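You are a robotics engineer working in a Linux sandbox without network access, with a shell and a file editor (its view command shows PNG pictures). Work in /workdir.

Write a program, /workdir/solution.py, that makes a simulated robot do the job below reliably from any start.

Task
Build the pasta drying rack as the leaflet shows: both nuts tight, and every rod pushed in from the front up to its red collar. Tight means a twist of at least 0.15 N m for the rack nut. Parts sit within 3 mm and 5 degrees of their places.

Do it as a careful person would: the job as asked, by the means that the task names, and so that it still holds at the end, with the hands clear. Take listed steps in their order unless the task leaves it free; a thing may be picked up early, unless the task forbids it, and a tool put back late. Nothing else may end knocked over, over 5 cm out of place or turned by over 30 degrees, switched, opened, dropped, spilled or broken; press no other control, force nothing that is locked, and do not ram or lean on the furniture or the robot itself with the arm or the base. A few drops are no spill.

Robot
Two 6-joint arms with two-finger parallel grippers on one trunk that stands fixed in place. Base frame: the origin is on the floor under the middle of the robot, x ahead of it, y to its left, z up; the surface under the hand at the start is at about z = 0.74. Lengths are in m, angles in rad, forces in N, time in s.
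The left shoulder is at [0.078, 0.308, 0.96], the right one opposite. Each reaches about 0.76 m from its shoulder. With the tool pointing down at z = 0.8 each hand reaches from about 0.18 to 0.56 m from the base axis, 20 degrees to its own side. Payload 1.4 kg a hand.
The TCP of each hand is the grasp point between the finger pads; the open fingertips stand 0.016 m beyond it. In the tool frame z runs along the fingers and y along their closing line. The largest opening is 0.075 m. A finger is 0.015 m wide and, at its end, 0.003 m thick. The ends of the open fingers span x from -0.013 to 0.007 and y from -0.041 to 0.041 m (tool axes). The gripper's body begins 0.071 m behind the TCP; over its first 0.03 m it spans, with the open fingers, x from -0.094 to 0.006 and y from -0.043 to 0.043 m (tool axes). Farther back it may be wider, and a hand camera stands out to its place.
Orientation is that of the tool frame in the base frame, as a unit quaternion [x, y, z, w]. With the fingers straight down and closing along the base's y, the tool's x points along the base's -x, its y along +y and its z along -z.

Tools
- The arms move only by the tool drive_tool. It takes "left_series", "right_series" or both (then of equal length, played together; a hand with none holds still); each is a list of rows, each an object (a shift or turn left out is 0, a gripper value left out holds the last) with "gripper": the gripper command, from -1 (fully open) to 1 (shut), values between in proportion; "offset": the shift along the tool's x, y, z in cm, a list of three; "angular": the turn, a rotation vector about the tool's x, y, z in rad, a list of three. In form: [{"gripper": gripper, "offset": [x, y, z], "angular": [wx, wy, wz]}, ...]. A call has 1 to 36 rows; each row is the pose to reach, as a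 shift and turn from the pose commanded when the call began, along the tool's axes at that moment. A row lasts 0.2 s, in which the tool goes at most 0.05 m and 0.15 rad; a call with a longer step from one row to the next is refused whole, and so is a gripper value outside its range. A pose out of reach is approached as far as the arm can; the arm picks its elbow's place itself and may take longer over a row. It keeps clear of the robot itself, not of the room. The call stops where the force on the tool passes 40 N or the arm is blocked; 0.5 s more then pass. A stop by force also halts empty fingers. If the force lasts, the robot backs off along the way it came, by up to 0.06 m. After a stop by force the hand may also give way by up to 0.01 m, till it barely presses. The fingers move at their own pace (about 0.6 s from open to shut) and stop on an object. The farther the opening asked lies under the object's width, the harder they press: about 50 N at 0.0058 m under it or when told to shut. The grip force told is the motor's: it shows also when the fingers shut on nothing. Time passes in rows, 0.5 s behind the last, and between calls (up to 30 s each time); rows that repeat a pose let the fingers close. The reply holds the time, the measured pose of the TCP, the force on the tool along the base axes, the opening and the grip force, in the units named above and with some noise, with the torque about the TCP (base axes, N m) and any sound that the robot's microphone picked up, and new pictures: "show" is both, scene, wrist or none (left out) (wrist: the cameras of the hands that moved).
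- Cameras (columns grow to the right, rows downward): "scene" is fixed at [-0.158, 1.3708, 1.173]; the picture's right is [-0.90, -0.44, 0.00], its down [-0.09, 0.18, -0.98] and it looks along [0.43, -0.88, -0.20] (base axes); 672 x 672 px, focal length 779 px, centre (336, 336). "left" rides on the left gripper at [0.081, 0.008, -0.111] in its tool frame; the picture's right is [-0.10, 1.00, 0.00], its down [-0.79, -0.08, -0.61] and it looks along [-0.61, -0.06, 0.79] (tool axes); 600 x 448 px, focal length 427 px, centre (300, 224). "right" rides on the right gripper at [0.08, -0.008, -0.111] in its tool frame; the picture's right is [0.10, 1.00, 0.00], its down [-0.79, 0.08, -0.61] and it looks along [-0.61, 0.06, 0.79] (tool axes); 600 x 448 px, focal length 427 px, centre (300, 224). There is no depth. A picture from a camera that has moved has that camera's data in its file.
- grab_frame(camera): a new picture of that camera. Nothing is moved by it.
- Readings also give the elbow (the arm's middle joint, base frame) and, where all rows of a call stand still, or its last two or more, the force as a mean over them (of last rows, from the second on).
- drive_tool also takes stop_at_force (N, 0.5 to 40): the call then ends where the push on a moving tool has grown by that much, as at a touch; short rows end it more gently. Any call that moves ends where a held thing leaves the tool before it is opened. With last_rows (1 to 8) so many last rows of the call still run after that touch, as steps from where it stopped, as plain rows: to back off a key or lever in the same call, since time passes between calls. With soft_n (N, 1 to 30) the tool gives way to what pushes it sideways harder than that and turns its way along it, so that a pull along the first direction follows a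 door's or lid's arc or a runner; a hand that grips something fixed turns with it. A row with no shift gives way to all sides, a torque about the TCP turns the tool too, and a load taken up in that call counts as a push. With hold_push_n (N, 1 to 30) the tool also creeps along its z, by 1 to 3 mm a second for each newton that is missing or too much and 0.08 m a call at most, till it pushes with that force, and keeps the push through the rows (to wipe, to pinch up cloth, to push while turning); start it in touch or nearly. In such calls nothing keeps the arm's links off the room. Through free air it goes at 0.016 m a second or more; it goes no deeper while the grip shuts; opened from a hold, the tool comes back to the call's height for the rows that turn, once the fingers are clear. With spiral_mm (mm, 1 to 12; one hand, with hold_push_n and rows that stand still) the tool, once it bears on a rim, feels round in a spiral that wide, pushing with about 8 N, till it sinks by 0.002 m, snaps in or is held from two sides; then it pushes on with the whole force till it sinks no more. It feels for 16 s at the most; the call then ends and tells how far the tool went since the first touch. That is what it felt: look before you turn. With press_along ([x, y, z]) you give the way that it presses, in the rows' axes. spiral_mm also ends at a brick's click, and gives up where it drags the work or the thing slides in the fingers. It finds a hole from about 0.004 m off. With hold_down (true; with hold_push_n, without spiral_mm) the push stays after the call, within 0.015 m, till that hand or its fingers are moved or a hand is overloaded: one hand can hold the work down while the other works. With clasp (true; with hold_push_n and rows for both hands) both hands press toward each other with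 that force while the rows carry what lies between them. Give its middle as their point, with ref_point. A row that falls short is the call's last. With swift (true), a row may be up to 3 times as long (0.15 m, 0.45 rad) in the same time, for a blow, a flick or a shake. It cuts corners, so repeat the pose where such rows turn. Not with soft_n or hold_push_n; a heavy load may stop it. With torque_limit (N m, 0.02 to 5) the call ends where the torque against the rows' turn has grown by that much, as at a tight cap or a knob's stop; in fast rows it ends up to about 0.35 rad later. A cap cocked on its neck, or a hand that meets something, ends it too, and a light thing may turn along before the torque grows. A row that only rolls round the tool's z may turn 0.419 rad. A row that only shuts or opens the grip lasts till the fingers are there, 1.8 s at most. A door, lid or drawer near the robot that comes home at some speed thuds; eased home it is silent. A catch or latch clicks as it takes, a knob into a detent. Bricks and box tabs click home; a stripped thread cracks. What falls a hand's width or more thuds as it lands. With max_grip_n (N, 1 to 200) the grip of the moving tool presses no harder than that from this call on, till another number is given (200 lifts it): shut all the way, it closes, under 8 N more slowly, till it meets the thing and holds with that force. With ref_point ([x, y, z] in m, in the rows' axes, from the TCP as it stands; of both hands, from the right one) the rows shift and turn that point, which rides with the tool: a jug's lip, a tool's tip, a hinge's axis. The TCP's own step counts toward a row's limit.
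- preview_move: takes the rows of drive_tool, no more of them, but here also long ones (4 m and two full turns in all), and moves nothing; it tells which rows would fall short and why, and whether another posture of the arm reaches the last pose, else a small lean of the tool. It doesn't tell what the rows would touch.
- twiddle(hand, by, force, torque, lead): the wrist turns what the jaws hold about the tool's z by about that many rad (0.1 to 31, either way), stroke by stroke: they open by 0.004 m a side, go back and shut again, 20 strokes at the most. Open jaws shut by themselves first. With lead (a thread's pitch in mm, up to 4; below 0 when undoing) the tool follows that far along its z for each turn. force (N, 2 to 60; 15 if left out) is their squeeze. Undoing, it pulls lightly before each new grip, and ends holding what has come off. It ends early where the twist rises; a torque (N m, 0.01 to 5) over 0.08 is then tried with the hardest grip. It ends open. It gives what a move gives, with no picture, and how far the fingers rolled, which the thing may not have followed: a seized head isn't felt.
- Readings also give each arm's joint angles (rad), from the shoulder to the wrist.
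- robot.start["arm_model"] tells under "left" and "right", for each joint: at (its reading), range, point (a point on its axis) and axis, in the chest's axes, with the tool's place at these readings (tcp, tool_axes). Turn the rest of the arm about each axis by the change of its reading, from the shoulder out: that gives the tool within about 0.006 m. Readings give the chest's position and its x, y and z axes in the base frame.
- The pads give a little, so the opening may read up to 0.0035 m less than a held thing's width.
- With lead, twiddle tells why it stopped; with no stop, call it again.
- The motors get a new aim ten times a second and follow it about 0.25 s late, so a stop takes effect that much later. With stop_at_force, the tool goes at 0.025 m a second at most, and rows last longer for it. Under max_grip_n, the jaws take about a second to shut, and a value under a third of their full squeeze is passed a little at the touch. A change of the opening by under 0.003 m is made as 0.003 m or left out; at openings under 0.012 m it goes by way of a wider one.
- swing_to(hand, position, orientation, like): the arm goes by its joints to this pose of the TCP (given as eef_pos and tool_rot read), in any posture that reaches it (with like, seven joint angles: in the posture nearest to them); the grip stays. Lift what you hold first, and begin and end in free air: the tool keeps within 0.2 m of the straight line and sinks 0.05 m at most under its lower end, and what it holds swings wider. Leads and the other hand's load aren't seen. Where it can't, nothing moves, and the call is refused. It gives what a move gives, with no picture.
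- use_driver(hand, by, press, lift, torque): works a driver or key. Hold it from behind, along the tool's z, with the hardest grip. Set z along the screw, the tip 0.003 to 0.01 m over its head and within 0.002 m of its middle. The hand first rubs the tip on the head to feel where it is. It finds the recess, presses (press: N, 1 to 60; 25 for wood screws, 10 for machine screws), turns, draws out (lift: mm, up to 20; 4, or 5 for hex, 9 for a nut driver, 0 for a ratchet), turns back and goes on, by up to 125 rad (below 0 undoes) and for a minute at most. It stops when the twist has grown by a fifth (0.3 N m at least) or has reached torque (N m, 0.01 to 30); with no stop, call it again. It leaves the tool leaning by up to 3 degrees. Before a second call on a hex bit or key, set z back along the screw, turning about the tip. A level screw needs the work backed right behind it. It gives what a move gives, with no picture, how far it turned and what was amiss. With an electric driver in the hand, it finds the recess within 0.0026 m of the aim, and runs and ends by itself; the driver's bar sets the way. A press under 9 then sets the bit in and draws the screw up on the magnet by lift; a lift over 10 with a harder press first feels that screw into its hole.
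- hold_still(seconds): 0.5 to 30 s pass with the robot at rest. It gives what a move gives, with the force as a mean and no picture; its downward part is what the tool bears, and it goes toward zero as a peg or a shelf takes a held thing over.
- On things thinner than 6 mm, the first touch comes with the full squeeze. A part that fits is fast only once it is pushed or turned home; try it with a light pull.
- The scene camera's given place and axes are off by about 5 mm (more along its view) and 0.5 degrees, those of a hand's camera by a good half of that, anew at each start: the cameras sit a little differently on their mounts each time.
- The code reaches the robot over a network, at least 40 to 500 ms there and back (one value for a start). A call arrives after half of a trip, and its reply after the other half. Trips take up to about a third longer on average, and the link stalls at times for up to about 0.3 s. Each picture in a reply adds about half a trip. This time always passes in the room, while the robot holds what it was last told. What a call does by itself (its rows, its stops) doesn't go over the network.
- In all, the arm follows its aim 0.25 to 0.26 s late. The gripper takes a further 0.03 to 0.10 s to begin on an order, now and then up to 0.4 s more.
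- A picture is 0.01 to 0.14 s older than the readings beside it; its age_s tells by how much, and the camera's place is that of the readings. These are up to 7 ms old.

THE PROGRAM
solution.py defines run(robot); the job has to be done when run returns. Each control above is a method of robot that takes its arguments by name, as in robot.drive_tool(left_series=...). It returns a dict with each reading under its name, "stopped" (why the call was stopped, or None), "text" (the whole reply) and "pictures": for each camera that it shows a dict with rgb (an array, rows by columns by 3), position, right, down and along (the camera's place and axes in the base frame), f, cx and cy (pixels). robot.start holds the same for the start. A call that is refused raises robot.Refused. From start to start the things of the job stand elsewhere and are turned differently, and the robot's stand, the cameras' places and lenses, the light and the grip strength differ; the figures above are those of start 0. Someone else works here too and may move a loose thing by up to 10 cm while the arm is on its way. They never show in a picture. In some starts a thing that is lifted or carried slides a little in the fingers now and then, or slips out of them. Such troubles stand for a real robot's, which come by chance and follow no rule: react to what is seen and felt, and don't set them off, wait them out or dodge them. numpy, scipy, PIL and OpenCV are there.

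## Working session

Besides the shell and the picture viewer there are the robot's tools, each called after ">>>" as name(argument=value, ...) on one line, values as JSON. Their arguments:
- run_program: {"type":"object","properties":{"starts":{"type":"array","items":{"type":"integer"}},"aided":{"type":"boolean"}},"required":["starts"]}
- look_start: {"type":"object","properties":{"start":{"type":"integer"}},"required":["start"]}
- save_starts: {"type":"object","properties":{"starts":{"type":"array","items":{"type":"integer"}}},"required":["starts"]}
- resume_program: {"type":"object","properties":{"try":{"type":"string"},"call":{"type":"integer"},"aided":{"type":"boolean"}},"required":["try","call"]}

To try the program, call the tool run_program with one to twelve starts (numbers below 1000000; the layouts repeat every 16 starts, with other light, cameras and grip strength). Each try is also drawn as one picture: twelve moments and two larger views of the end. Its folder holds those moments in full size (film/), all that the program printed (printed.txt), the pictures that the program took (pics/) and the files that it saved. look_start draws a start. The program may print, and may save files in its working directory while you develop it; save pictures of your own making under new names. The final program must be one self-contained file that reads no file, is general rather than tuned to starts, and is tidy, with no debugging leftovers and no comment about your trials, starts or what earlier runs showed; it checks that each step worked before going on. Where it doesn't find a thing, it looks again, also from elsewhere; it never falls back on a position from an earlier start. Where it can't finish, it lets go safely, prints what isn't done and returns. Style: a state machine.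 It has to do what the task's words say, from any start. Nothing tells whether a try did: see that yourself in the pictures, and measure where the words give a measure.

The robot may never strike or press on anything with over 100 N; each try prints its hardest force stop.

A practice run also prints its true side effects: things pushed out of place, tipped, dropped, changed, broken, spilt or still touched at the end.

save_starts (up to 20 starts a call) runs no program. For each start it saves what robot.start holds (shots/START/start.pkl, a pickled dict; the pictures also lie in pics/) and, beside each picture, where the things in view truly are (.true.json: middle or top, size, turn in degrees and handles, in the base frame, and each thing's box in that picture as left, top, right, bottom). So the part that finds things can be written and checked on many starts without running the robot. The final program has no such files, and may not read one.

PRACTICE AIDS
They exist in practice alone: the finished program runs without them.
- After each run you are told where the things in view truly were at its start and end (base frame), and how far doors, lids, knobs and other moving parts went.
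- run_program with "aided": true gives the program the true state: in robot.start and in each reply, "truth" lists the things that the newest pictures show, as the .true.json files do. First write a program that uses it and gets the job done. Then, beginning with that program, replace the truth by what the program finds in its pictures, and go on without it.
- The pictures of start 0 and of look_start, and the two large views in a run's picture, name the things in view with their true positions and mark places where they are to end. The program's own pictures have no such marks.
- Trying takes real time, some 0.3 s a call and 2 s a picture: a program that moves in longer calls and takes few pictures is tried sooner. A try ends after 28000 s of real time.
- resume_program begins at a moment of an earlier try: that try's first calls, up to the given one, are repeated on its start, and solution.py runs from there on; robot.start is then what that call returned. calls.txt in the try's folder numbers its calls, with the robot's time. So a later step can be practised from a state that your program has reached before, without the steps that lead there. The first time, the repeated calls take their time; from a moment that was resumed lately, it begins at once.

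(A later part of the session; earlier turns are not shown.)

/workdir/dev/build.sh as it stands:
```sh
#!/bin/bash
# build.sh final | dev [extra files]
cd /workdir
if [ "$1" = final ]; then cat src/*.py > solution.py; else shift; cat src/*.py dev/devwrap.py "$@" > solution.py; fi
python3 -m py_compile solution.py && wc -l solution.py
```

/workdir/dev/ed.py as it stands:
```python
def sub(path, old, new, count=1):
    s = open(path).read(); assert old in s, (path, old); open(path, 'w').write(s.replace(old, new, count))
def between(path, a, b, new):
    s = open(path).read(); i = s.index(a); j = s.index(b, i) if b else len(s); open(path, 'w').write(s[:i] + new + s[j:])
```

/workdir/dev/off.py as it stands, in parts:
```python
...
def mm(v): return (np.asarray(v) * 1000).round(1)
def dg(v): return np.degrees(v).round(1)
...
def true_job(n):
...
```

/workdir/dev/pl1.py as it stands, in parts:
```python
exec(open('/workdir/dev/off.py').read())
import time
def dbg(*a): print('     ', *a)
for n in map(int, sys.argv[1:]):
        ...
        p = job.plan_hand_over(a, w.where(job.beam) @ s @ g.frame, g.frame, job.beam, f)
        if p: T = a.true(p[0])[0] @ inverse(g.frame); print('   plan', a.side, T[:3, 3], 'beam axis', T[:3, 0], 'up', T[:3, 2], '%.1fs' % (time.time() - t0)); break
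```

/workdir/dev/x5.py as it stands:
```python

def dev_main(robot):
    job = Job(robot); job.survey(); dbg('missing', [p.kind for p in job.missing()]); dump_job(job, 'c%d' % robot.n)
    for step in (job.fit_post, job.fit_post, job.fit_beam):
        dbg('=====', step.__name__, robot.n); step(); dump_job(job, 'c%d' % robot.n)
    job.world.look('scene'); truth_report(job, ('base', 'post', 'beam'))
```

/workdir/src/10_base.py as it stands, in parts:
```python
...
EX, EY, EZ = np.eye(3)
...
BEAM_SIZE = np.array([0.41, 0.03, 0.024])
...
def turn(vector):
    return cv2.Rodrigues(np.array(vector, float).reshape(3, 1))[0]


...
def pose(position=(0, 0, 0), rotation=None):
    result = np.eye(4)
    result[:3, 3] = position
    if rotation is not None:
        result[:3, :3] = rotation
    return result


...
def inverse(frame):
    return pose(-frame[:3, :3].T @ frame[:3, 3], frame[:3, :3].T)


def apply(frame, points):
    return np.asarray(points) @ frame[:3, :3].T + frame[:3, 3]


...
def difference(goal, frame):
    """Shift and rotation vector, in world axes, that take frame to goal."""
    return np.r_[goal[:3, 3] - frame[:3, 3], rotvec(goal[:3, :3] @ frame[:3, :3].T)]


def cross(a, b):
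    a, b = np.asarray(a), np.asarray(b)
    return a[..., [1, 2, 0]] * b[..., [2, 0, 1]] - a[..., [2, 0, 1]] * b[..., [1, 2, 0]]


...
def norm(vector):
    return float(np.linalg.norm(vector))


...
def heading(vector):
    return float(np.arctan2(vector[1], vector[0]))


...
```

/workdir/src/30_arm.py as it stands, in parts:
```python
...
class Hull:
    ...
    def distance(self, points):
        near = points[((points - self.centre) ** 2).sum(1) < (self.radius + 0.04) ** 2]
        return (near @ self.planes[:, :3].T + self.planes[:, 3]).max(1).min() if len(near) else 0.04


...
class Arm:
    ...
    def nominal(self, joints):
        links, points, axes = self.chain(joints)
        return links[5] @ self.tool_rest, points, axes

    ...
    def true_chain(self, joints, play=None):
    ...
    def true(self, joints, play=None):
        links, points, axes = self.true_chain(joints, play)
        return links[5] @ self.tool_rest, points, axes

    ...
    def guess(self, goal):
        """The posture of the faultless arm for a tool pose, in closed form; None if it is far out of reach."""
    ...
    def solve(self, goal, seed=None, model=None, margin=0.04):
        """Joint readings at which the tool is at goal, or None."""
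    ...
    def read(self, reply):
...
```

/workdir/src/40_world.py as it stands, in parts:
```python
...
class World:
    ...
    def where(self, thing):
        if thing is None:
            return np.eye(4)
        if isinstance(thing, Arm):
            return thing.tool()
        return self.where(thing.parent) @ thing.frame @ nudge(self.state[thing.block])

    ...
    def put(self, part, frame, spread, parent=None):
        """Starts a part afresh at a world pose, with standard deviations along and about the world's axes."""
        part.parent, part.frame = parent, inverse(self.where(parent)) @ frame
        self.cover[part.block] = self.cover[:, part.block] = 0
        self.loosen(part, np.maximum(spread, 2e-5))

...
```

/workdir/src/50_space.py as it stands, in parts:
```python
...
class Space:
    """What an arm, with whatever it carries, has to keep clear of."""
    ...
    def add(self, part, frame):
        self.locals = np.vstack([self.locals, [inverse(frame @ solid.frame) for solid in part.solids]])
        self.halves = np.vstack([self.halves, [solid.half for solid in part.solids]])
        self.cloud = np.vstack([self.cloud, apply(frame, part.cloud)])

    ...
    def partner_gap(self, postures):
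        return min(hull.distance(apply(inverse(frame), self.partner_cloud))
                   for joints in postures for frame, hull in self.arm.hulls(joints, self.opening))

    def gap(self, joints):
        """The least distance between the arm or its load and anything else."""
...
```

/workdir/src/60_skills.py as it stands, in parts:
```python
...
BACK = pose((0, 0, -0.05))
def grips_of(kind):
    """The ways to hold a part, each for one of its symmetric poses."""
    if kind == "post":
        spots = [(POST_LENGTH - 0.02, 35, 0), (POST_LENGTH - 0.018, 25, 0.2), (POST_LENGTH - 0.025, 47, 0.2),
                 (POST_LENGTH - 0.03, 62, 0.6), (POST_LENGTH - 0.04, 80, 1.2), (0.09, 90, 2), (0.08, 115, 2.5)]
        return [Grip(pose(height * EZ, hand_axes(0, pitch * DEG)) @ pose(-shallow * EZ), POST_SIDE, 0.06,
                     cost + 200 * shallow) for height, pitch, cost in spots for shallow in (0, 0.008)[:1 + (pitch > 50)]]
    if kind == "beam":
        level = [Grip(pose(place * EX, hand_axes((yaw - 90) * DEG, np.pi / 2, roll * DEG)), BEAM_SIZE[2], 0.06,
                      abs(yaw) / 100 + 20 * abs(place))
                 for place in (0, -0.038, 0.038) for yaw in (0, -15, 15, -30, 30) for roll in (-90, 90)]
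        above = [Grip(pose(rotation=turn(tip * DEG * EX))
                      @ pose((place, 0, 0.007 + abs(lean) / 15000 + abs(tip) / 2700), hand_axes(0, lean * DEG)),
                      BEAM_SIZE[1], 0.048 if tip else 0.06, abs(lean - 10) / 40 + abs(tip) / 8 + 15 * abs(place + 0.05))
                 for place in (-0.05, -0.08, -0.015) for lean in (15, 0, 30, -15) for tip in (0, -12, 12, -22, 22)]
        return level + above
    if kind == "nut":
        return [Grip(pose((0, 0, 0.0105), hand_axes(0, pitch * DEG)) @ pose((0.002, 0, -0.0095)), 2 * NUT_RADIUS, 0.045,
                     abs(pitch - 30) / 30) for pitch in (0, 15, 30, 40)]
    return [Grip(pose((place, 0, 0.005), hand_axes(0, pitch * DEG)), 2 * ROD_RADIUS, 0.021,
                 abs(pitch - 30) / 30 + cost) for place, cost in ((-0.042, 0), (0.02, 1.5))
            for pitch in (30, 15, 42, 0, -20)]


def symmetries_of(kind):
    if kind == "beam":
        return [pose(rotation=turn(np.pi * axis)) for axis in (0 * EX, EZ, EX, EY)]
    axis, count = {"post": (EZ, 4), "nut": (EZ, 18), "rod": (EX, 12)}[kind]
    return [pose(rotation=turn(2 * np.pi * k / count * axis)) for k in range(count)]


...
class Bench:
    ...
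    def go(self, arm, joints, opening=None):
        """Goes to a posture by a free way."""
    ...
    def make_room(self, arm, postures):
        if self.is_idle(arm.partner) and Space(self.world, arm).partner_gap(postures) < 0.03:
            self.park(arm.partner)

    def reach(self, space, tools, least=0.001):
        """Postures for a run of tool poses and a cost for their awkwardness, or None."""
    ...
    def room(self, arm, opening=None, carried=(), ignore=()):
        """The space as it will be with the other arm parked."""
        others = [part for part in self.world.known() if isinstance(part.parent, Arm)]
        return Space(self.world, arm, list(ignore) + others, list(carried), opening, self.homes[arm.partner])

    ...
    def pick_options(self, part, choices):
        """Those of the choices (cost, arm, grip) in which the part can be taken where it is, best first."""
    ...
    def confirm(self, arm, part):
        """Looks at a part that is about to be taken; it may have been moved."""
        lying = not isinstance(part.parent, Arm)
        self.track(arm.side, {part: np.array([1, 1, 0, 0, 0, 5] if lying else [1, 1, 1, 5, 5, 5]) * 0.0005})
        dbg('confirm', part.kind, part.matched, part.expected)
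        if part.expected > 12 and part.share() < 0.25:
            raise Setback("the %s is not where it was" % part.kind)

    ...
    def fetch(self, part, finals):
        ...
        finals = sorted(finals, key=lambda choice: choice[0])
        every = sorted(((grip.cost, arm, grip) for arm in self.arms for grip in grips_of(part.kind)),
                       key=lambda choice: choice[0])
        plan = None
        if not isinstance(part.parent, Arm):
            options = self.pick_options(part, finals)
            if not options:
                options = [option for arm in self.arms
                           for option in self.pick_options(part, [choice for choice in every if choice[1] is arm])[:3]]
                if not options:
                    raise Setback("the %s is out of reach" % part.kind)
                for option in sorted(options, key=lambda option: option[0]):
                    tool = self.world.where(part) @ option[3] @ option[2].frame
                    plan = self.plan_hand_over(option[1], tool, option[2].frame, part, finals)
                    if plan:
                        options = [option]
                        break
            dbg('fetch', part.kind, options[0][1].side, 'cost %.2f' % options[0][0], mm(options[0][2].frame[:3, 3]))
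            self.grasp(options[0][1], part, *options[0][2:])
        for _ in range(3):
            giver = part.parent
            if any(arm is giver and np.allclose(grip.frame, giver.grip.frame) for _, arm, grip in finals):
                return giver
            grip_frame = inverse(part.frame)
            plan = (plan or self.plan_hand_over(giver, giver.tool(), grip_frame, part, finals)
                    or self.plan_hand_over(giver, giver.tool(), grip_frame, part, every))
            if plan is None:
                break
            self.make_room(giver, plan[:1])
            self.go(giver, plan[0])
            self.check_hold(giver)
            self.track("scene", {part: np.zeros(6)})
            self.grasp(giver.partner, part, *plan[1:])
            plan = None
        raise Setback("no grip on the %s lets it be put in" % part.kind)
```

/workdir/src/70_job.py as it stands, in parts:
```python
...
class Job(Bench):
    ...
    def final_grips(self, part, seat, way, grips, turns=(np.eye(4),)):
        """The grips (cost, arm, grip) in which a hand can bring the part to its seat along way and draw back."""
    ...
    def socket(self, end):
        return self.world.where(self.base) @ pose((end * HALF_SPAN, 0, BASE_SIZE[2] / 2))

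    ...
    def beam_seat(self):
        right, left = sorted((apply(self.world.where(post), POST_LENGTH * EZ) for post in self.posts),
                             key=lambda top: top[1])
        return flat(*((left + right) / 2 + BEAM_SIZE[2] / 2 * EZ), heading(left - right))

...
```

```bash
cd /workdir; cat > dev/pl2.py <<'E'
exec(open('/workdir/dev/off.py').read())
import time, collections
job = true_job(0); w = job.world
for a in job.arms: a.joints = job.homes[a]
for end, post in zip((1,-1), job.posts): w.put(post, job.socket(end), np.zeros(6), job.base); post.placed = True
f = sorted(job.final_grips(job.beam, job.beam_seat(), -0.06 * EZ, [g for g in grips_of('beam') if g.width == BEAM_SIZE[2]]), key=lambda c: c[0])
print([(round(c,2), a.side[0], mm(g.frame[0,3]), dg(heading(g.frame[:3,2]))+90, round(g.frame[0,0])) for c,a,g in f])
o = sorted([x for a in job.arms for x in job.pick_options(job.beam, [(g.cost, a, g) for g in grips_of('beam')])[:3]], key=lambda c: c[0])
c, giver, g, s = o[0]; taker = giver.partner; part = job.beam
tool = w.where(part) @ s @ g.frame; print(giver.side, tool)
pairs = [(cost, grip, symmetry, inverse(g.frame) @ symmetry @ grip.frame) for cost, arm, grip in f if arm is taker for symmetry in symmetries_of('beam')]
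pairs = [pair for pair in pairs if norm(pair[3][:3, 3]) > 0.035 and pair[3][2, 2] < 0.6]
print(len(pairs))
rng = np.random.default_rng(0); C = collections.Counter()
carrying = job.room(giver, carried=[(part, inverse(g.frame))], opening=0.06)
for count in range(4000):
    cost, grip, symmetry, between = pairs[int(len(pairs) * rng.random() ** 2)]
    twist = rng.normal(0, 1, 3) * np.array([0.15, 0.15, 0.5]) * (1 + count / 500)
    meeting = pose(rng.uniform((0.27, -0.18, 0.84), (0.5, 0.18, 1.1)), turn(twist) @ tool[:3, :3])
    if taker.guess(meeting @ between) is None: C['taker guess'] += 1; continue
    if giver.guess(meeting @ BACK) is None: C['giver guess'] += 1; continue
    given = job.reach(carrying, [meeting], 0.025)
    if not given: C['giver reach %s' % (giver.solve(meeting) is not None)] += 1; continue
    space = Space(w, taker, [part], [], grip.opening, given[0][0]); space.add(part, meeting @ inverse(g.frame))
    q = taker.solve(meeting @ between); q2 = taker.solve(meeting @ between @ BACK)
    if q is None or q2 is None: C['taker solve'] += 1; continue
    C['gap %.0f partner %.0f d %.0f' % (200*space.gap(q), 200*space.partner_gap([q]), 100*norm(between[:3,3]))] += 1
for k in sorted(C): print(k, C[k])
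E
python3 dev/pl2.py
```

```text
[(1.39, 'l', np.float64(0.0), np.float64(0.0), 1), (1.69, 'l', np.float64(-38.0), np.float64(-15.0), 1), (1.8, 'r', np.float64(0.0), np.float64(0.0), -1), (1.84, 'l', np.float64(0.0), np.float64(-15.0), 1), (1.84, 'l', np.float64(-38.0), np.float64(0.0), 1), (1.99, 'r', np.float64(38.0), np.float64(0.0), -1), (2.14, 'r', np.float64(38.0), np.float64(15.0), -1), (2.33, 'r', np.float64(0.0), np.float64(15.0), -1), (2.67, 'l', np.float64(38.0), np.float64(0.0), 1), (2.89, 'l', np.float64(-38.0), np.float64(0.0), -1), (2.89, 'l', np.float64(0.0), np.float64(0.0), -1), (3.17, 'l', np.float64(-38.0), np.float64(-30.0), 1), (3.18, 'r', np.float64(-38.0), np.float64(0.0), -1), (3.29, 'l', np.float64(0.0), np.float64(-30.0), 1), (3.43, 'r', np.float64(0.0), np.float64(0.0), 1), (3.44, 'r', np.float64(38.0), np.float64(0.0), 1), (3.52, 'l', np.float64(-38.0), np.float64(-15.0), -1), (3.52, 'l', np.float64(38.0), np.float64(-15.0), 1), (3.66, 'r', np.float64(38.0), np.float64(30.0), -1), (4.0, 'r', np.float64(-38.0), np.float64(15.0), -1), (4.01, 'r', np.float64(38.0), np.float64(15.0), 1), (4.33, 'l', np.float64(38.0), np.float64(0.0), -1)]
right [[-0.0842 -0.9962  0.0226  0.2546]
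 [-0.9623  0.0872  0.2578 -0.0318]
 [-0.2588  0.     -0.9659  0.76  ]
 [ 0.      0.      0.      1.    ]]
32
gap -1 partner 1 d 9 5
gap -1 partner 2 d 9 1
gap -1 partner 4 d 9 2
gap -2 partner -0 d 5 15
gap -2 partner -0 d 9 1
gap -2 partner 0 d 5 8
gap -2 partner 1 d 9 1
gap -3 partner -0 d 5 1
gap -3 partner -1 d 9 1
gap -3 partner 0 d 5 1
gap -3 partner 2 d 9 1
gap -4 partner -0 d 9 1
gap -4 partner -2 d 5 4
gap -4 partner 1 d 9 1
gap -5 partner -1 d 9 1
gap -5 partner 4 d 9 1
gap -6 partner -1 d 5 1
gap -7 partner 1 d 9 1
gap 0 partner 2 d 9 1
gap 2 partner 4 d 9 4
giver guess 588
giver reach False 1
giver reach True 137
taker guess 3210
taker solve 12
```

```bash
cd /workdir; cat > /tmp/e.py <<'E'
exec(open('/workdir/dev/ed.py').read())
between('src/60_skills.py', '    def plan_hand_over(', '    def confirm(', '''    def meet(self, giver, between):
        """A pose of the giver's tool, easy on both arms, with the other tool at between from it."""
        arms = giver, giver.partner
        place = self.random.uniform((0.27, -0.12, 0.88), (0.45, 0.12, 1.15))
        easy = np.concatenate([(0.6 * arm.sign, 0, 1.9, 0, np.pi / 2, 0) for arm in arms])
        easy += self.random.normal(0, 1, 12) * np.tile([0.2, 0.2, 0.2, 0.5, 0.4, 0.9], 2)
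        joints, weights = easy.copy(), np.r_[[100] * 3, [30] * 3, [12] * 3, np.tile([1, 0.5, 1, 1, 1.5, 0.7], 2)]
        for _ in range(12):
            (first, *screws), (second, *others) = arms[0].nominal(joints[:6]), arms[1].nominal(joints[6:])
            goal = first @ between
            own, other = (np.hstack([cross(axes, frame[:3, 3] - points), axes]).T
                          for frame, (points, axes) in ((goal, screws), (second, others)))
            slopes = np.vstack([np.hstack([-own, other]), np.hstack([0 * own, other])[:3], np.eye(12)])
            miss = np.r_[difference(goal, second), place - second[:3, 3], easy - joints]
            step = np.linalg.lstsq(slopes * weights[:, None], miss * weights, rcond=None)[0]
            joints += step / max(1, np.abs(step).max() / 0.6)
        return arms[0].nominal(joints[:6])[0]

    def plan_hand_over(self, giver, tool, grip_frame, part, choices):
        """A posture of the giver, whose tool is now so turned, at which the other hand can take the part in
        one of the choices; with that grip and symmetry. None if there is none."""
        taker, options = giver.partner, []
        pairs = [(cost, grip, symmetry, inverse(grip_frame) @ symmetry @ grip.frame)
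                 for cost, arm, grip in choices if arm is taker for symmetry in symmetries_of(part.kind)]
        pairs = [pair for pair in pairs if giver.hand_gap(pair[3], pair[1].opening) > 0.012]
        carrying = self.room(giver, carried=[(part, inverse(grip_frame))], opening=0.06)
        for count in range(600 if pairs else 0):
            if len(options) >= 8 or (options and count > 150):
                break
            cost, grip, symmetry, between = pairs[int(len(pairs) * self.random.random() ** 2)]
            meeting = self.meet(giver, between)
            given = self.reach(carrying, [meeting, meeting @ BACK], 0.02)
            if given:
                space = Space(self.world, taker, [part], [], grip.opening, given[0][0])
                space.add(part, meeting @ inverse(grip_frame))
                taken = self.reach(space, [meeting @ between, meeting @ between @ BACK], 0.002)
                if taken:
                    swing = norm(difference(meeting, tool)[3:])
                    options.append((cost + given[1] + taken[1] + swing, given[0][0], grip, symmetry))
        dbg('hand-over options', len(pairs), len(options), count if pairs else None, [round(o[0], 2) for o in options])
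        return min(options, key=lambda option: option[0])[1:] if options else None

''')
between('src/30_arm.py', '    def hulls(', '    def read(', '''    def hand(self, tool, opening):
        """(frame, hull) of the fingers and the hand."""
        return ([(tool @ pose(sign * opening / 2 * EY), hull) for sign in (-1, 1) for hull in self.FINGERS[sign]]
                + [(tool, hull) for hull in self.hand_hulls])

    def hulls(self, joints=None, opening=None):
        """(frame, hull) of the fingers, the hand, the links and, last, the camera."""
        links = self.true_chain(self.joints if joints is None else joints)[0]
        tool = links[5] @ self.tool_rest
        return (self.hand(tool, self.opening if opening is None else opening)
                + [(links[i], hull) for i, hull in self.link_hulls] + [(tool, self.camera_hull)])

    def hand_gap(self, other_tool, opening):
        """The distance to the other hand at a pose in this tool's axes, with both open that far."""
        own, other = (arm.hand(tool, opening) + [(tool, arm.camera_hull)]
                      for arm, tool in ((self, np.eye(4)), (self.partner, other_tool)))
        cloud = np.vstack([apply(frame, hull.skin) for frame, hull in other])
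        return min(hull.distance(apply(inverse(frame), cloud)) for frame, hull in own)

''')
E
python3 /tmp/e.py; python3 dev/pl1.py 0 7 14 5 2>&1 | cut -c1-220
```

```text
0 post 1 11 [(0.0, 'left', 0), (0.0, 'left', 0), (0.2, 'left', 0.2)] 1.5s
0 post -1 10 [(0.2, 'right', 0.2), (0.6, 'left', 0.6), (0.6, 'left', 0.6)] 2.7s
0 beam 22 [(0.16, 'right', [-50.0, 0.0, 8.0]), (0.25, 'left', [-50.0, 0.0, 7.0]), (0.25, 'right', [-50.0, 0.0, 7.0])] 5.9s
      hand-over options 4 8 47 [6.61, 2.9, 3.77, 3.86, 6.91, 4.71, 5.87, 7.69]
   plan right [ 0.3897 -0.0554  1.0559] beam axis [0.7064 0.4367 0.557 ] up [-0.2181 -0.6143  0.7583] 8.0s
7 post 1 14 [(0.0, 'left', 0), (0.2, 'right', 0.2), (0.46, 'left', 0.2)] 1.6s
7 post -1 9 [(0.0, 'right', 0), (0.2, 'right', 0.2), (0.2, 'right', 0.2)] 2.8s
7 beam 29 [(1.66, 'right', [-50.0, 2.6, 12.2]), (2.08, 'right', [-50.0, 2.8, 13.2]), (2.1, 'right', [-80.0, 2.6, 12.2])] 7.4s
      hand-over options 12 8 78 [2.56, 3.88, 3.58, 5.12, 6.4, 6.48, 2.93, 2.75]
   plan right [ 0.3661 -0.0973  1.1167] beam axis [0.6654 0.3796 0.6428] up [-0.374  -0.5757  0.7271] 10.4s
14 post 1 7 [(0.2, 'left', 0.2), (1.7, 'left', 0.6), (3.35, 'left', 2.2)] 0.7s
14 post -1 13 [(0.6, 'left', 0.6), (0.6, 'right', 0.6), (1.2, 'left', 1.2)] 2.1s
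14 beam 36 [(0.12, 'right', [-50.0, 0.0, 8.0]), (0.25, 'left', [-50.0, 0.0, 7.0]), (0.25, 'right', [-50.0, 0.0, 7.0])] 5.3s
      hand-over options 14 7 151 [3.14, 5.33, 5.91, 8.55, 7.97, 4.24, 3.14]
   plan right [ 0.4331 -0.0957  1.0532] beam axis [0.0209 0.8374 0.5462] up [-0.2011 -0.5316  0.8227] 12.7s
5 post 1 7 [(0.47, 'left', 0), (1.59, 'left', 0.2), (3.11, 'left', 0.6)] 1.0s
5 post -1 14 [(0.0, 'left', 0), (0.2, 'left', 0.2), (0.2, 'right', 0.2)] 2.8s
5 beam 22 [(0.12, 'right', [-50.0, 0.0, 8.0]), (0.25, 'right', [-50.0, 0.0, 7.0]), (0.5, 'right', [-50.0, 0.0, 9.0])] 6.2s
      hand-over options 2 8 105 [6.97, 7.01, 7.3, 5.72, 5.7, 6.67, 5.53, 9.38]
   plan right [0.3314 0.0022 1.1154] beam axis [0.6019 0.3686 0.7084] up [-0.3571 -0.6692  0.6516] 10.1s
```

```bash
cd /workdir; cat > /tmp/e.py <<'E'
exec(open('/workdir/dev/ed.py').read())
f='src/60_skills.py'
sub(f, '''abs(lean - 10) / 40 + abs(tip) / 8 + 15 * abs(place + 0.05))
                 for place in (-0.05, -0.08, -0.015) for lean''', '''abs(lean - 10) / 40 + abs(tip) / 8 + 6 * abs(place))
                 for place in (-0.065, 0.04) for lean''')
sub(f, '''        """A posture of the giver, whose tool is now so turned, at which the other hand can take the part in
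        one of the choices; with that grip and symmetry. None if there is none."""''', '''        """Cost, a posture of the giver, whose tool is now so turned, and the grip and symmetry in which the
        other hand can take the part there in one of the choices. None if there is none."""''')
sub(f, "key=lambda option: option[0])[1:] if options else None", "key=lambda option: option[0]) if options else None")
between(f, "                for option in sorted(options, key=lambda option: option[0]):", "            dbg('fetch'", '''                plans = [(option, self.plan_hand_over(option[1], self.world.where(part) @ option[3] @ option[2].frame,
                                                      option[2].frame, part, finals)) for option in options]
                option, plan = min(plans, key=lambda pair: pair[0][0] + (pair[1][0] if pair[1] else 100))
                options = [option]
''')
sub(f, "choice[1] is arm])[:3]]", "choice[1] is arm])[:2]]")
sub(f, "self.make_room(giver, plan[:1])\n            self.go(giver, plan[0])", "self.make_room(giver, plan[1:2])\n            self.go(giver, plan[1])")
sub(f, "part, *plan[1:])", "part, *plan[2:])")
sub('dev/pl1.py', "giver = ", "giver = ") if False else None
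sub('dev/pl1.py', "a.true(p[0])[0]", "a.true(p[1])[0]")
sub('dev/pl1.py', "print('   plan', a.side,", "print('   plan', a.side, round(c + p[0], 2), mm(g.frame[0, 3]), mm(p[2].frame[0, 3]),")
sub('dev/pl1.py', "; break", "")
sub('dev/pl1.py', "grips_of('beam')])[:3]]", "grips_of('beam')])[:2]]")
sub('dev/pl1.py', "def dbg(*a): print('     ', *a)", "")
E
python3 /tmp/e.py; python3 dev/pl1.py 0 7 14 5 2>&1 | grep -v post | cut -c1-200
```

```text
0 beam 22 [(0.36, 'left', [40.0, 0.0, 8.0]), (0.36, 'right', [40.0, 0.0, 8.0]), (0.49, 'left', [40.0, 0.0, 7.0])] 5.5s
   plan left 5.21 40.0 38.0 [0.3043 0.0564 1.0525] beam axis [ 0.7375 -0.6201  0.2675] up [-0.0718  0.3219  0.9441] 12.0s
   plan right 3.16 40.0 -38.0 [0.3448 0.0787 1.0651] beam axis [0.6242 0.6254 0.4683] up [ 0.2429 -0.725   0.6445] 19.0s
   plan left 4.46 40.0 0.0 [ 0.2903 -0.0629  0.9036] beam axis [-0.9046 -0.4191  0.0778] up [-0.2521  0.6732  0.6952] 24.3s
   plan right 4.65 40.0 -38.0 [ 0.3238 -0.0746  1.0554] beam axis [-0.7539  0.5213 -0.3998] up [-0.6468 -0.4821  0.591 ] 27.9s
7 beam 29 [(2.04, 'right', [-65.0, 2.6, 12.2]), (2.07, 'right', [40.0, -2.4, 11.2]), (5.3, 'left', [-65.0, -6.4, 15.9])] 7.6s
   plan right 5.11 -65.0 -38.0 [ 0.3952 -0.0507  1.0531] beam axis [0.8241 0.323  0.4653] up [-0.12   -0.7032  0.7007] 9.4s
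   plan right 7.0 40.0 -38.0 [0.2978 0.0262 0.9403] beam axis [-0.964   0.2584 -0.0631] up [-0.2576 -0.8478  0.4635] 16.7s
   plan left 8.88 -65.0 0.0 [ 0.3105 -0.0947  1.032 ] beam axis [ 0.8088 -0.5454  0.2199] up [0.336  0.7356 0.5883] 18.1s
14 beam 36 [(0.36, 'left', [40.0, 0.0, 8.0]), (0.49, 'left', [40.0, 0.0, 7.0]), (0.52, 'right', [-65.0, 0.0, 8.0])] 6.2s
   plan left 2.69 40.0 0.0 [0.325  0.0866 1.0294] beam axis [ 0.9692 -0.2237  0.1033] up [0.0213 0.4938 0.8693] 10.7s
   plan left 3.35 40.0 -38.0 [ 0.2478 -0.1043  1.0476] beam axis [-0.976  -0.1627 -0.1449] up [-0.2171  0.6714  0.7086] 15.1s
   plan right 2.93 -65.0 0.0 [ 0.4137 -0.0824  1.0281] beam axis [0.7451 0.498  0.4436] up [-0.2553 -0.4014  0.8796] 16.9s
   plan right 3.62 -65.0 -38.0 [ 0.4171 -0.1368  1.1066] beam axis [0.4501 0.4651 0.7623] up [-0.7061 -0.3372  0.6227] 19.1s
5 beam 22 [(0.36, 'right', [40.0, 0.0, 8.0]), (0.52, 'right', [-65.0, 0.0, 8.0]), (1.28, 'left', [40.0, 0.0, 8.0])] 5.4s
   plan right 6.35 40.0 0.0 [ 0.3874 -0.1145  1.0604] beam axis [0.9363 0.2283 0.2671] up [-0.1201 -0.5064  0.8539] 11.7s
   plan right 5.65 -65.0 0.0 [ 0.4095 -0.0403  1.1336] beam axis [0.0757 0.7251 0.6845] up [-0.2744 -0.6448  0.7134] 14.2s
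   plan left 6.35 40.0 38.0 [ 0.2964 -0.0205  1.0307] beam axis [-0.5555 -0.5906 -0.5853] up [-0.8292  0.4457  0.3373] 19.5s
```

```bash
cd /workdir; dev/build.sh dev dev/hooks.py dev/xl.py dev/x5.py
```

```text
1723 solution.py
```

>>> run_program(starts=[0,7,14], aided=true)

```text
start 0: the program ran to its end; ended at 169 s after 54 calls; force stops 0; side effects: none; picture: runs/010_start0/film.png
truly, at the start (base frame, m): rack base middle [0.381, -0.014, 0.754], turned 89.0 degrees; rack post middle [0.501, 0.163, 0.87], turned -69.0 degrees; rack post middle [0.567, -0.005, 0.87], turned -69.0 degrees; rack beam middle [0.259, 0.018, 0.752], turned -95.0 degrees; drying rod middle [0.492, 0.373, 0.759], turned -105.0 degrees; drying rod middle [0.483, 0.339, 0.759], turned -105.0 degrees; drying rod middle [0.475, 0.308, 0.759], turned -105.0 degrees; drying rod middle [0.466, 0.276, 0.759], turned -105.0 degrees; drying rod middle [0.433, -0.31, 0.759], turned -105.0 degrees; drying rod middle [0.425, -0.342, 0.759], turned -105.0 degrees; drying rod middle [0.416, -0.374, 0.759], turned -105.0 degrees; drying rod middle [0.407, -0.406, 0.759], turned -105.0 degrees; drying rod middle [0.398, -0.439, 0.759], turned -105.0 degrees; rack nut middle [0.253, 0.316, 0.75], turned -93.0 degrees; rod cradle middle [0.479, 0.324, 0.75], turned -105.0 degrees; rod cradle middle [0.416, -0.374, 0.75], turned -105.0 degrees
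truly, at the end (base frame, m): rack base middle [0.381, -0.014, 0.754], turned 89.0 degrees; rack post middle [0.501, 0.162, 0.87], turned -68.0 degrees; rack post middle [0.567, -0.005, 0.87], turned -69.0 degrees; rack beam middle [0.259, 0.018, 0.752], turned -95.0 degrees; drying rod middle [0.492, 0.373, 0.759], turned -105.0 degrees; drying rod middle [0.483, 0.339, 0.759], turned -105.0 degrees; drying rod middle [0.475, 0.308, 0.759], turned -105.0 degrees; drying rod middle [0.466, 0.276, 0.759], turned -105.0 degrees; drying rod middle [0.433, -0.31, 0.759], turned -105.0 degrees; drying rod middle [0.425, -0.342, 0.759], turned -105.0 degrees; drying rod middle [0.416, -0.374, 0.759], turned -105.0 degrees; drying rod middle [0.407, -0.406, 0.759], turned -105.0 degrees; drying rod middle [0.398, -0.439, 0.759], turned -105.0 degrees; rack nut middle [0.253, 0.316, 0.75], turned -93.0 degrees; rod cradle middle [0.416, -0.374, 0.75], turned -105.0 degrees; rod cradle middle [0.479, 0.324, 0.75], turned -105.0 degrees
n(loose, key=lambda post: norm(world.where(post)[:3, 3] - self.socket(end)[:3, 3]))
  File "solution.py", line 1510, in <lambda>
    post = min(loose, key=lambda post: norm(world.where(post)[:3, 3] - self.socket(end)[:3, 3]))
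                                            ~~~~~~~~~~~^^^^^^
  File "solution.py", line 694, in where
    return self.where(thing.parent) @ thing.frame @ nudge(self.state[thing.block])
           ~~~~~~~~~~~~~~~~~~~~~~~~~^~~~~~~~~~~~~
ValueError: matmul: Input operand 1 does not have enough dimensions (has 0, gufunc core with signature (n?,k),(k,m?)->(n?,m?) requires 1)

start 7: the program ran to its end; ended at 371 s after 182 calls; force stops 0; side effects: none; picture: runs/010_start7/film.png
truly, at the start (base frame, m): rack base middle [0.377, -0.053, 0.754], turned -101.0 degrees; rack post middle [0.52, 0.04, 0.87], turned -90.0 degrees; rack post middle [0.52, -0.14, 0.87], turned -90.0 degrees; rack beam middle [0.607, -0.143, 0.752], turned -83.0 degrees; drying rod middle [0.427, 0.342, 0.759], turned -82.0 degrees; drying rod middle [0.432, 0.308, 0.759], turned -82.0 degrees; drying rod middle [0.437, 0.275, 0.759], turned -82.0 degrees; drying rod middle [0.442, 0.242, 0.759], turned -82.0 degrees; drying rod middle [0.395, -0.351, 0.759], turned -91.0 degrees; drying rod middle [0.395, -0.384, 0.759], turned -91.0 degrees; drying rod middle [0.394, -0.417, 0.759], turned -91.0 degrees; drying rod middle [0.393, -0.45, 0.759], turned -91.0 degrees; drying rod middle [0.393, -0.484, 0.759], turned -91.0 degrees; rack nut middle [0.23, 0.258, 0.75], turned -68.0 degrees; rack nut middle [0.218, -0.356, 0.75], turned -121.0 degrees; rod cradle middle [0.435, 0.292, 0.75], turned -82.0 degrees
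truly, at the end (base frame, m): rack base middle [0.377, -0.053, 0.754], turned -101.0 degrees; rack post middle [0.412, 0.13, 0.872], turned 169.0 degrees; rack post middle [0.341, -0.235, 0.872], turned -11.0 degrees; rack beam middle [0.376, -0.052, 0.97], turned 79.0 degrees; drying rod middle [0.427, 0.342, 0.759], turned -82.0 degrees; drying rod middle [0.432, 0.308, 0.759], turned -82.0 degrees; drying rod middle [0.437, 0.275, 0.759], turned -82.0 degrees; drying rod middle [0.442, 0.242, 0.759], turned -82.0 degrees; drying rod middle [0.395, -0.351, 0.759], turned -91.0 degrees; drying rod middle [0.395, -0.384, 0.759], turned -91.0 degrees; drying rod middle [0.394, -0.417, 0.759], turned -91.0 degrees; drying rod middle [0.393, -0.45, 0.759], turned -91.0 degrees; drying rod middle [0.393, -0.484, 0.759], turned -91.0 degrees; rack nut middle [0.23, 0.258, 0.75], turned -68.0 degrees; rack nut middle [0.218, -0.356, 0.75], turned -121.0 degrees; post rest middle [0.52, -0.05, 0.753], turned -90.0 degrees

start 14: the program ran to its end; ended at 203 s after 90 calls; force stops 0; side effects: rack post0 is still touched; picture: runs/010_start14/film.png
truly, at the start (base frame, m): rack base middle [0.498, 0.167, 0.754], turned -91.0 degrees; rack post middle [0.649, 0.161, 0.87], turned -96.0 degrees; rack post middle [0.631, -0.018, 0.87], turned -96.0 degrees; rack beam middle [0.337, 0.121, 0.752], turned -97.0 degrees; drying rod middle [0.541, 0.564, 0.759], turned -82.0 degrees; drying rod middle [0.545, 0.53, 0.759], turned -82.0 degrees; drying rod middle [0.55, 0.497, 0.759], turned -82.0 degrees; drying rod middle [0.554, 0.464, 0.759], turned -82.0 degrees; drying rod middle [0.574, -0.164, 0.759], turned -111.0 degrees; drying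 rod middle [0.562, -0.195, 0.759], turned -111.0 degrees; drying rod middle [0.55, -0.226, 0.759], turned -111.0 degrees; drying rod middle [0.538, -0.256, 0.759], turned -111.0 degrees; drying rod middle [0.526, -0.288, 0.759], turned -111.0 degrees; rack nut middle [0.386, 0.42, 0.75], turned -89.0 degrees; rack nut middle [0.41, -0.14, 0.75], turned -98.0 degrees; post rest middle [0.64, 0.071, 0.753], turned -96.0 degrees
truly, at the end (base frame, m): rack base middle [0.498, 0.167, 0.754], turned -91.0 degrees; rack post middle [0.507, 0.369, 0.89], turned -92.0 degrees; rack post middle [0.631, -0.018, 0.87], turned -96.0 degrees; rack beam middle [0.337, 0.121, 0.752], turned -97.0 degrees; drying rod middle [0.541, 0.564, 0.759], turned -82.0 degrees; drying rod middle [0.545, 0.53, 0.759], turned -82.0 degrees; drying rod middle [0.55, 0.497, 0.759], turned -82.0 degrees; drying rod middle [0.554, 0.464, 0.759], turned -82.0 degrees; drying rod middle [0.574, -0.164, 0.759], turned -111.0 degrees; drying rod middle [0.562, -0.195, 0.759], turned -111.0 degrees; drying rod middle [0.55, -0.226, 0.759], turned -111.0 degrees; drying rod middle [0.538, -0.256, 0.759], turned -111.0 degrees; drying rod middle [0.526, -0.288, 0.759], turned -111.0 degrees; rack nut middle [0.386, 0.42, 0.75], turned -89.0 degrees; rack nut middle [0.41, -0.14, 0.75], turned -98.0 degrees; rod cradle middle [0.547, 0.514, 0.75], turned -82.0 degrees
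  return self.send(commands + commands[-1:], opening, **options)
           ~~~~~~~~~^^^^^^^^^^^^^^^^^^^^^^^^^^^^^^^^^^^^^^^^^^^^^^
  File "solution.py", line 611, in send
    reply = self.robot.drive_tool(**{self.side + "_series": rows}, **options)
  File "solution.py", line 1628, in f
    rep = getattr(s._r, name)(**kw); s.n += 1; s.last = rep
           ~~~~~~~~~~~~^^
Refused: row 1 steps farther than a row can; nothing moved
```

```bash
cd /workdir; cut -c1-200 runs/010_start0/dbg.txt | head -90
```

```text
base 0.9944199919700623 [0.375 0.   ]
  pic 1 c7 scene jump [-4.   8.3  2.1] [-0.14 -0.43  0.06] 0.1s base:144/160
  pic 2 c7 left jump [ 6.  -0.2  5. ] [ 0.48 -3.26 -0.87] 0.2s base:97/159
  pic 3 c7 right jump [-1.5 -1.7  0.4] [2.03 0.63 0.86] 0.1s base:110/144
  pic 4 c9 left jump [-2.7 -3.6 -3.1] [-1.36 -0.32  1.23] 0.1s base:129/136
  pic 5 c11 left jump [-3.  -3.8  0.7] [-1.17  0.09 -0.08] 0.2s base:48/94
  pic 6 c13 left jump [ 0.3 -0.3 -0.8] [0.4  0.   0.37] 0.1s base:84/136
  pic 7 c16 right jump [ 3.  -0.8  2.2] [-1.07  0.58  0.22] 0.1s base:111/148
  pic 8 c18 right jump [-1.   1.2  0.2] [0.02 0.16 0.35] 0.1s base:68/88
  pic 9 c20 right jump [ 0.1 -0.4  0.5] [0.12 0.16 0.03] 0.0s base:105/140
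  pic 10 c22 scene jump [-1.2  2.3  0.6] [ 0.04 -0.13 -0.01] 0.0s base:143/160
admit post [0.51   0.1625] 110.92 0.37 475
admit post [ 0.575  -0.0075] 110.92 0.24 526
admit rest [0.5425 0.0775] 110.92 0.43 533
admit beam [0.27 0.02] 84.0 0.54 478
admit nut [ 0.2475 -0.25  ] 0.0 0.69 22
admit nut [0.26   0.3375] 0.0 0.62 41
admit rod [ 0.4545 -0.3164] -14.0 0.55 352
admit rod [ 0.4443 -0.3475] -16.0 0.54 270
admit rod [0.4805 0.2761] -14.0 0.49 310
admit rod [ 0.4343 -0.3805] -16.0 0.65 181
admit rod [0.4878 0.308 ] -16.0 0.57 343
admit rod [0.4978 0.3405] -16.0 0.56 339
admit rod [0.5123 0.3695] -16.0 0.58 307
  pic 11 c24 right jump [4.9 3.6 2.6] [0.34 0.37 0.03] 0.3s base:57/57 beam:4/7 nut:1/22 rod:26/29,56/58
admit post [0.51   0.1625] 110.92 0.37 475
admit post [ 0.575  -0.0075] 110.92 0.24 526
admit rest [0.5425 0.0775] 110.92 0.43 531
  pic 12 c26 left jump [-3.9 -0.4  0.3] [-0.2   0.25  0.44] 0.5s base:3/14 beam:26/29 nut:3/22 rod:27/27,26/27
admit post [0.51   0.1625] 110.92 0.37 475
admit post [ 0.575  -0.0075] 110.92 0.24 526
admit rest [0.5425 0.0775] 110.92 0.43 532
  pic 13 c28 right jump [0. 0. 0.] [0. 0. 0.] 0.0s 
admit post [0.51   0.1625] 110.92 0.37 475
admit post [ 0.575  -0.0075] 110.92 0.24 526
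admit rest [0.5425 0.0775] 110.92 0.43 532
admit rod [ 0.4128 -0.4395] -16.0 0.46 261
admit rod [ 0.4193 -0.413 ] -16.0 0.55 203
  pic 14 c30 right jump [-1.7 -3.6  1.3] [-0.14 -0.82  0.05] 0.2s rod:26/27,33/34,32/32,35/35
admit post [0.51   0.1625] 110.92 0.37 475
admit post [ 0.575  -0.0075] 110.92 0.24 526
admit rest [0.5425 0.0775] 110.92 0.43 532
  pic 15 c32 left jump [ 2.6 -1.7  1. ] [-0.1  -0.14  0.02] 0.1s rod:11/11
admit post [0.51   0.1625] 110.92 0.37 475
admit post [ 0.575  -0.0075] 110.92 0.24 526
admit rest [0.5425 0.0775] 110.92 0.43 532
  pic 16 c34 left jump [0. 0. 0.] [0. 0. 0.] 0.0s 
admit post [0.51   0.1625] 110.92 0.37 475
admit post [ 0.575  -0.0075] 110.92 0.24 526
admit rest [0.5425 0.0775] 110.92 0.43 532
  pic 17 c36 left jump [ 0.3 -1.9  0. ] [-0.05 -0.25  0.09] 0.3s base:6/7 rod:40/40,27/28,40/41,38/38
admit post [0.51   0.1625] 110.92 0.33 540
admit post [ 0.575  -0.0075] 110.92 0.22 563
admit rest [0.5425 0.0775] 110.92 0.38 610
  pic 18 c38 left jump [1.7 1.1 0.3] [-0.07  0.22  0.02] 0.1s rod:32/38
admit post [0.51   0.1625] 110.92 0.33 540
admit post [ 0.575  -0.0075] 110.92 0.22 563
admit rest [0.5425 0.0775] 110.92 0.38 612
  pic 19 c40 right jump [ 0.5  1.1 -0.9] [ 0.1  -0.04 -0.06] 0.3s base:8/8 rod:27/27,8/11
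admit post [0.51   0.1625] 110.92 0.33 540
admit post [ 0.575  -0.0075] 110.92 0.21 615
admit rest [0.5425 0.0775] 110.92 0.30 649
  pic 20 c42 right jump [ 0.3  0.2 -0.3] [ 0.13 -0.01  0.11] 0.2s rod:21/27,66/68,95/97,19/19,52/53
admit post [0.51   0.1625] 110.92 0.33 540
admit post [ 0.575  -0.0075] 110.92 0.21 615
admit rest [0.5425 0.0775] 110.92 0.30 649
  pic 21 c44 right jump [-0.2 -0.8 -0.2] [-0.02 -0.02 -0.02] 0.1s rod:10/11,14/14,15/15,15/15
admit post [0.51   0.1625] 110.92 0.33 540
admit post [ 0.575  -0.0075] 110.92 0.21 615
admit rest [0.5425 0.0775] 110.92 0.30 649
  pic 22 c46 left jump [ 0.8  0.3 -0.1] [ 0.08 -0.01  0.03] 0.3s base:35/52 beam:17/29 nut:0/4 rod:76/78,72/75,69/71,42/46
admit post [0.51   0.1625] 110.92 0.33 540
admit post [ 0.575  -0.0075] 110.92 0.21 615
admit rest [0.5425 0.0775] 110.92 0.32 657
  pic 23 c48 right jump [-0.8  0.5 -0.7] [-0.29 -0.09 -0.1 ] 0.3s base:50/50 beam:52/64 nut:1/22 rod:12/16,25/26,16/16
admit post [0.51   0.1625] 110.92 0.33 540
admit post [ 0.575  -0.0075] 110.92 0.21 615
admit rest [0.5425 0.0775] 110.92 0.32 657
  pic 24 c50 left jump [ 0.2 -0.  -0. ] [-0.02 -0.03 -0.01] 0.1s rod:8/8
admit post [0.51   0.1625] 110.92 0.33 540
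admit post [ 0.575  -0.0075] 110.92 0.21 615
admit rest [0.5425 0.0775] 110.92 0.32 657
  pic 25 c52 left jump [ 0.1 -0.1  0.1] [-0.05  0.04  0.12] 0.1s base:5/14 beam:27/29 nut:3/22 rod:29/29,29/29
admit post [0.51   0.1625] 110.92 0.33 540
admit post [ 0.575  -0.0075] 110.92 0.21 615
admit rest [0.5425 0.0775] 110.92 0.32 657
  pic 26 c54 right jump [0.6 0.1 0.4] [ 0.01 -0.11 -0.08] 0.1s rod:67/72,58/64,71/75
admit post [0.51   0.1625] 110.92 0.33 540
admit post [ 0.575  -0.0075] 110.92 0.21 615
admit rest [0.5425 0.0775] 110.92 0.32 657
```

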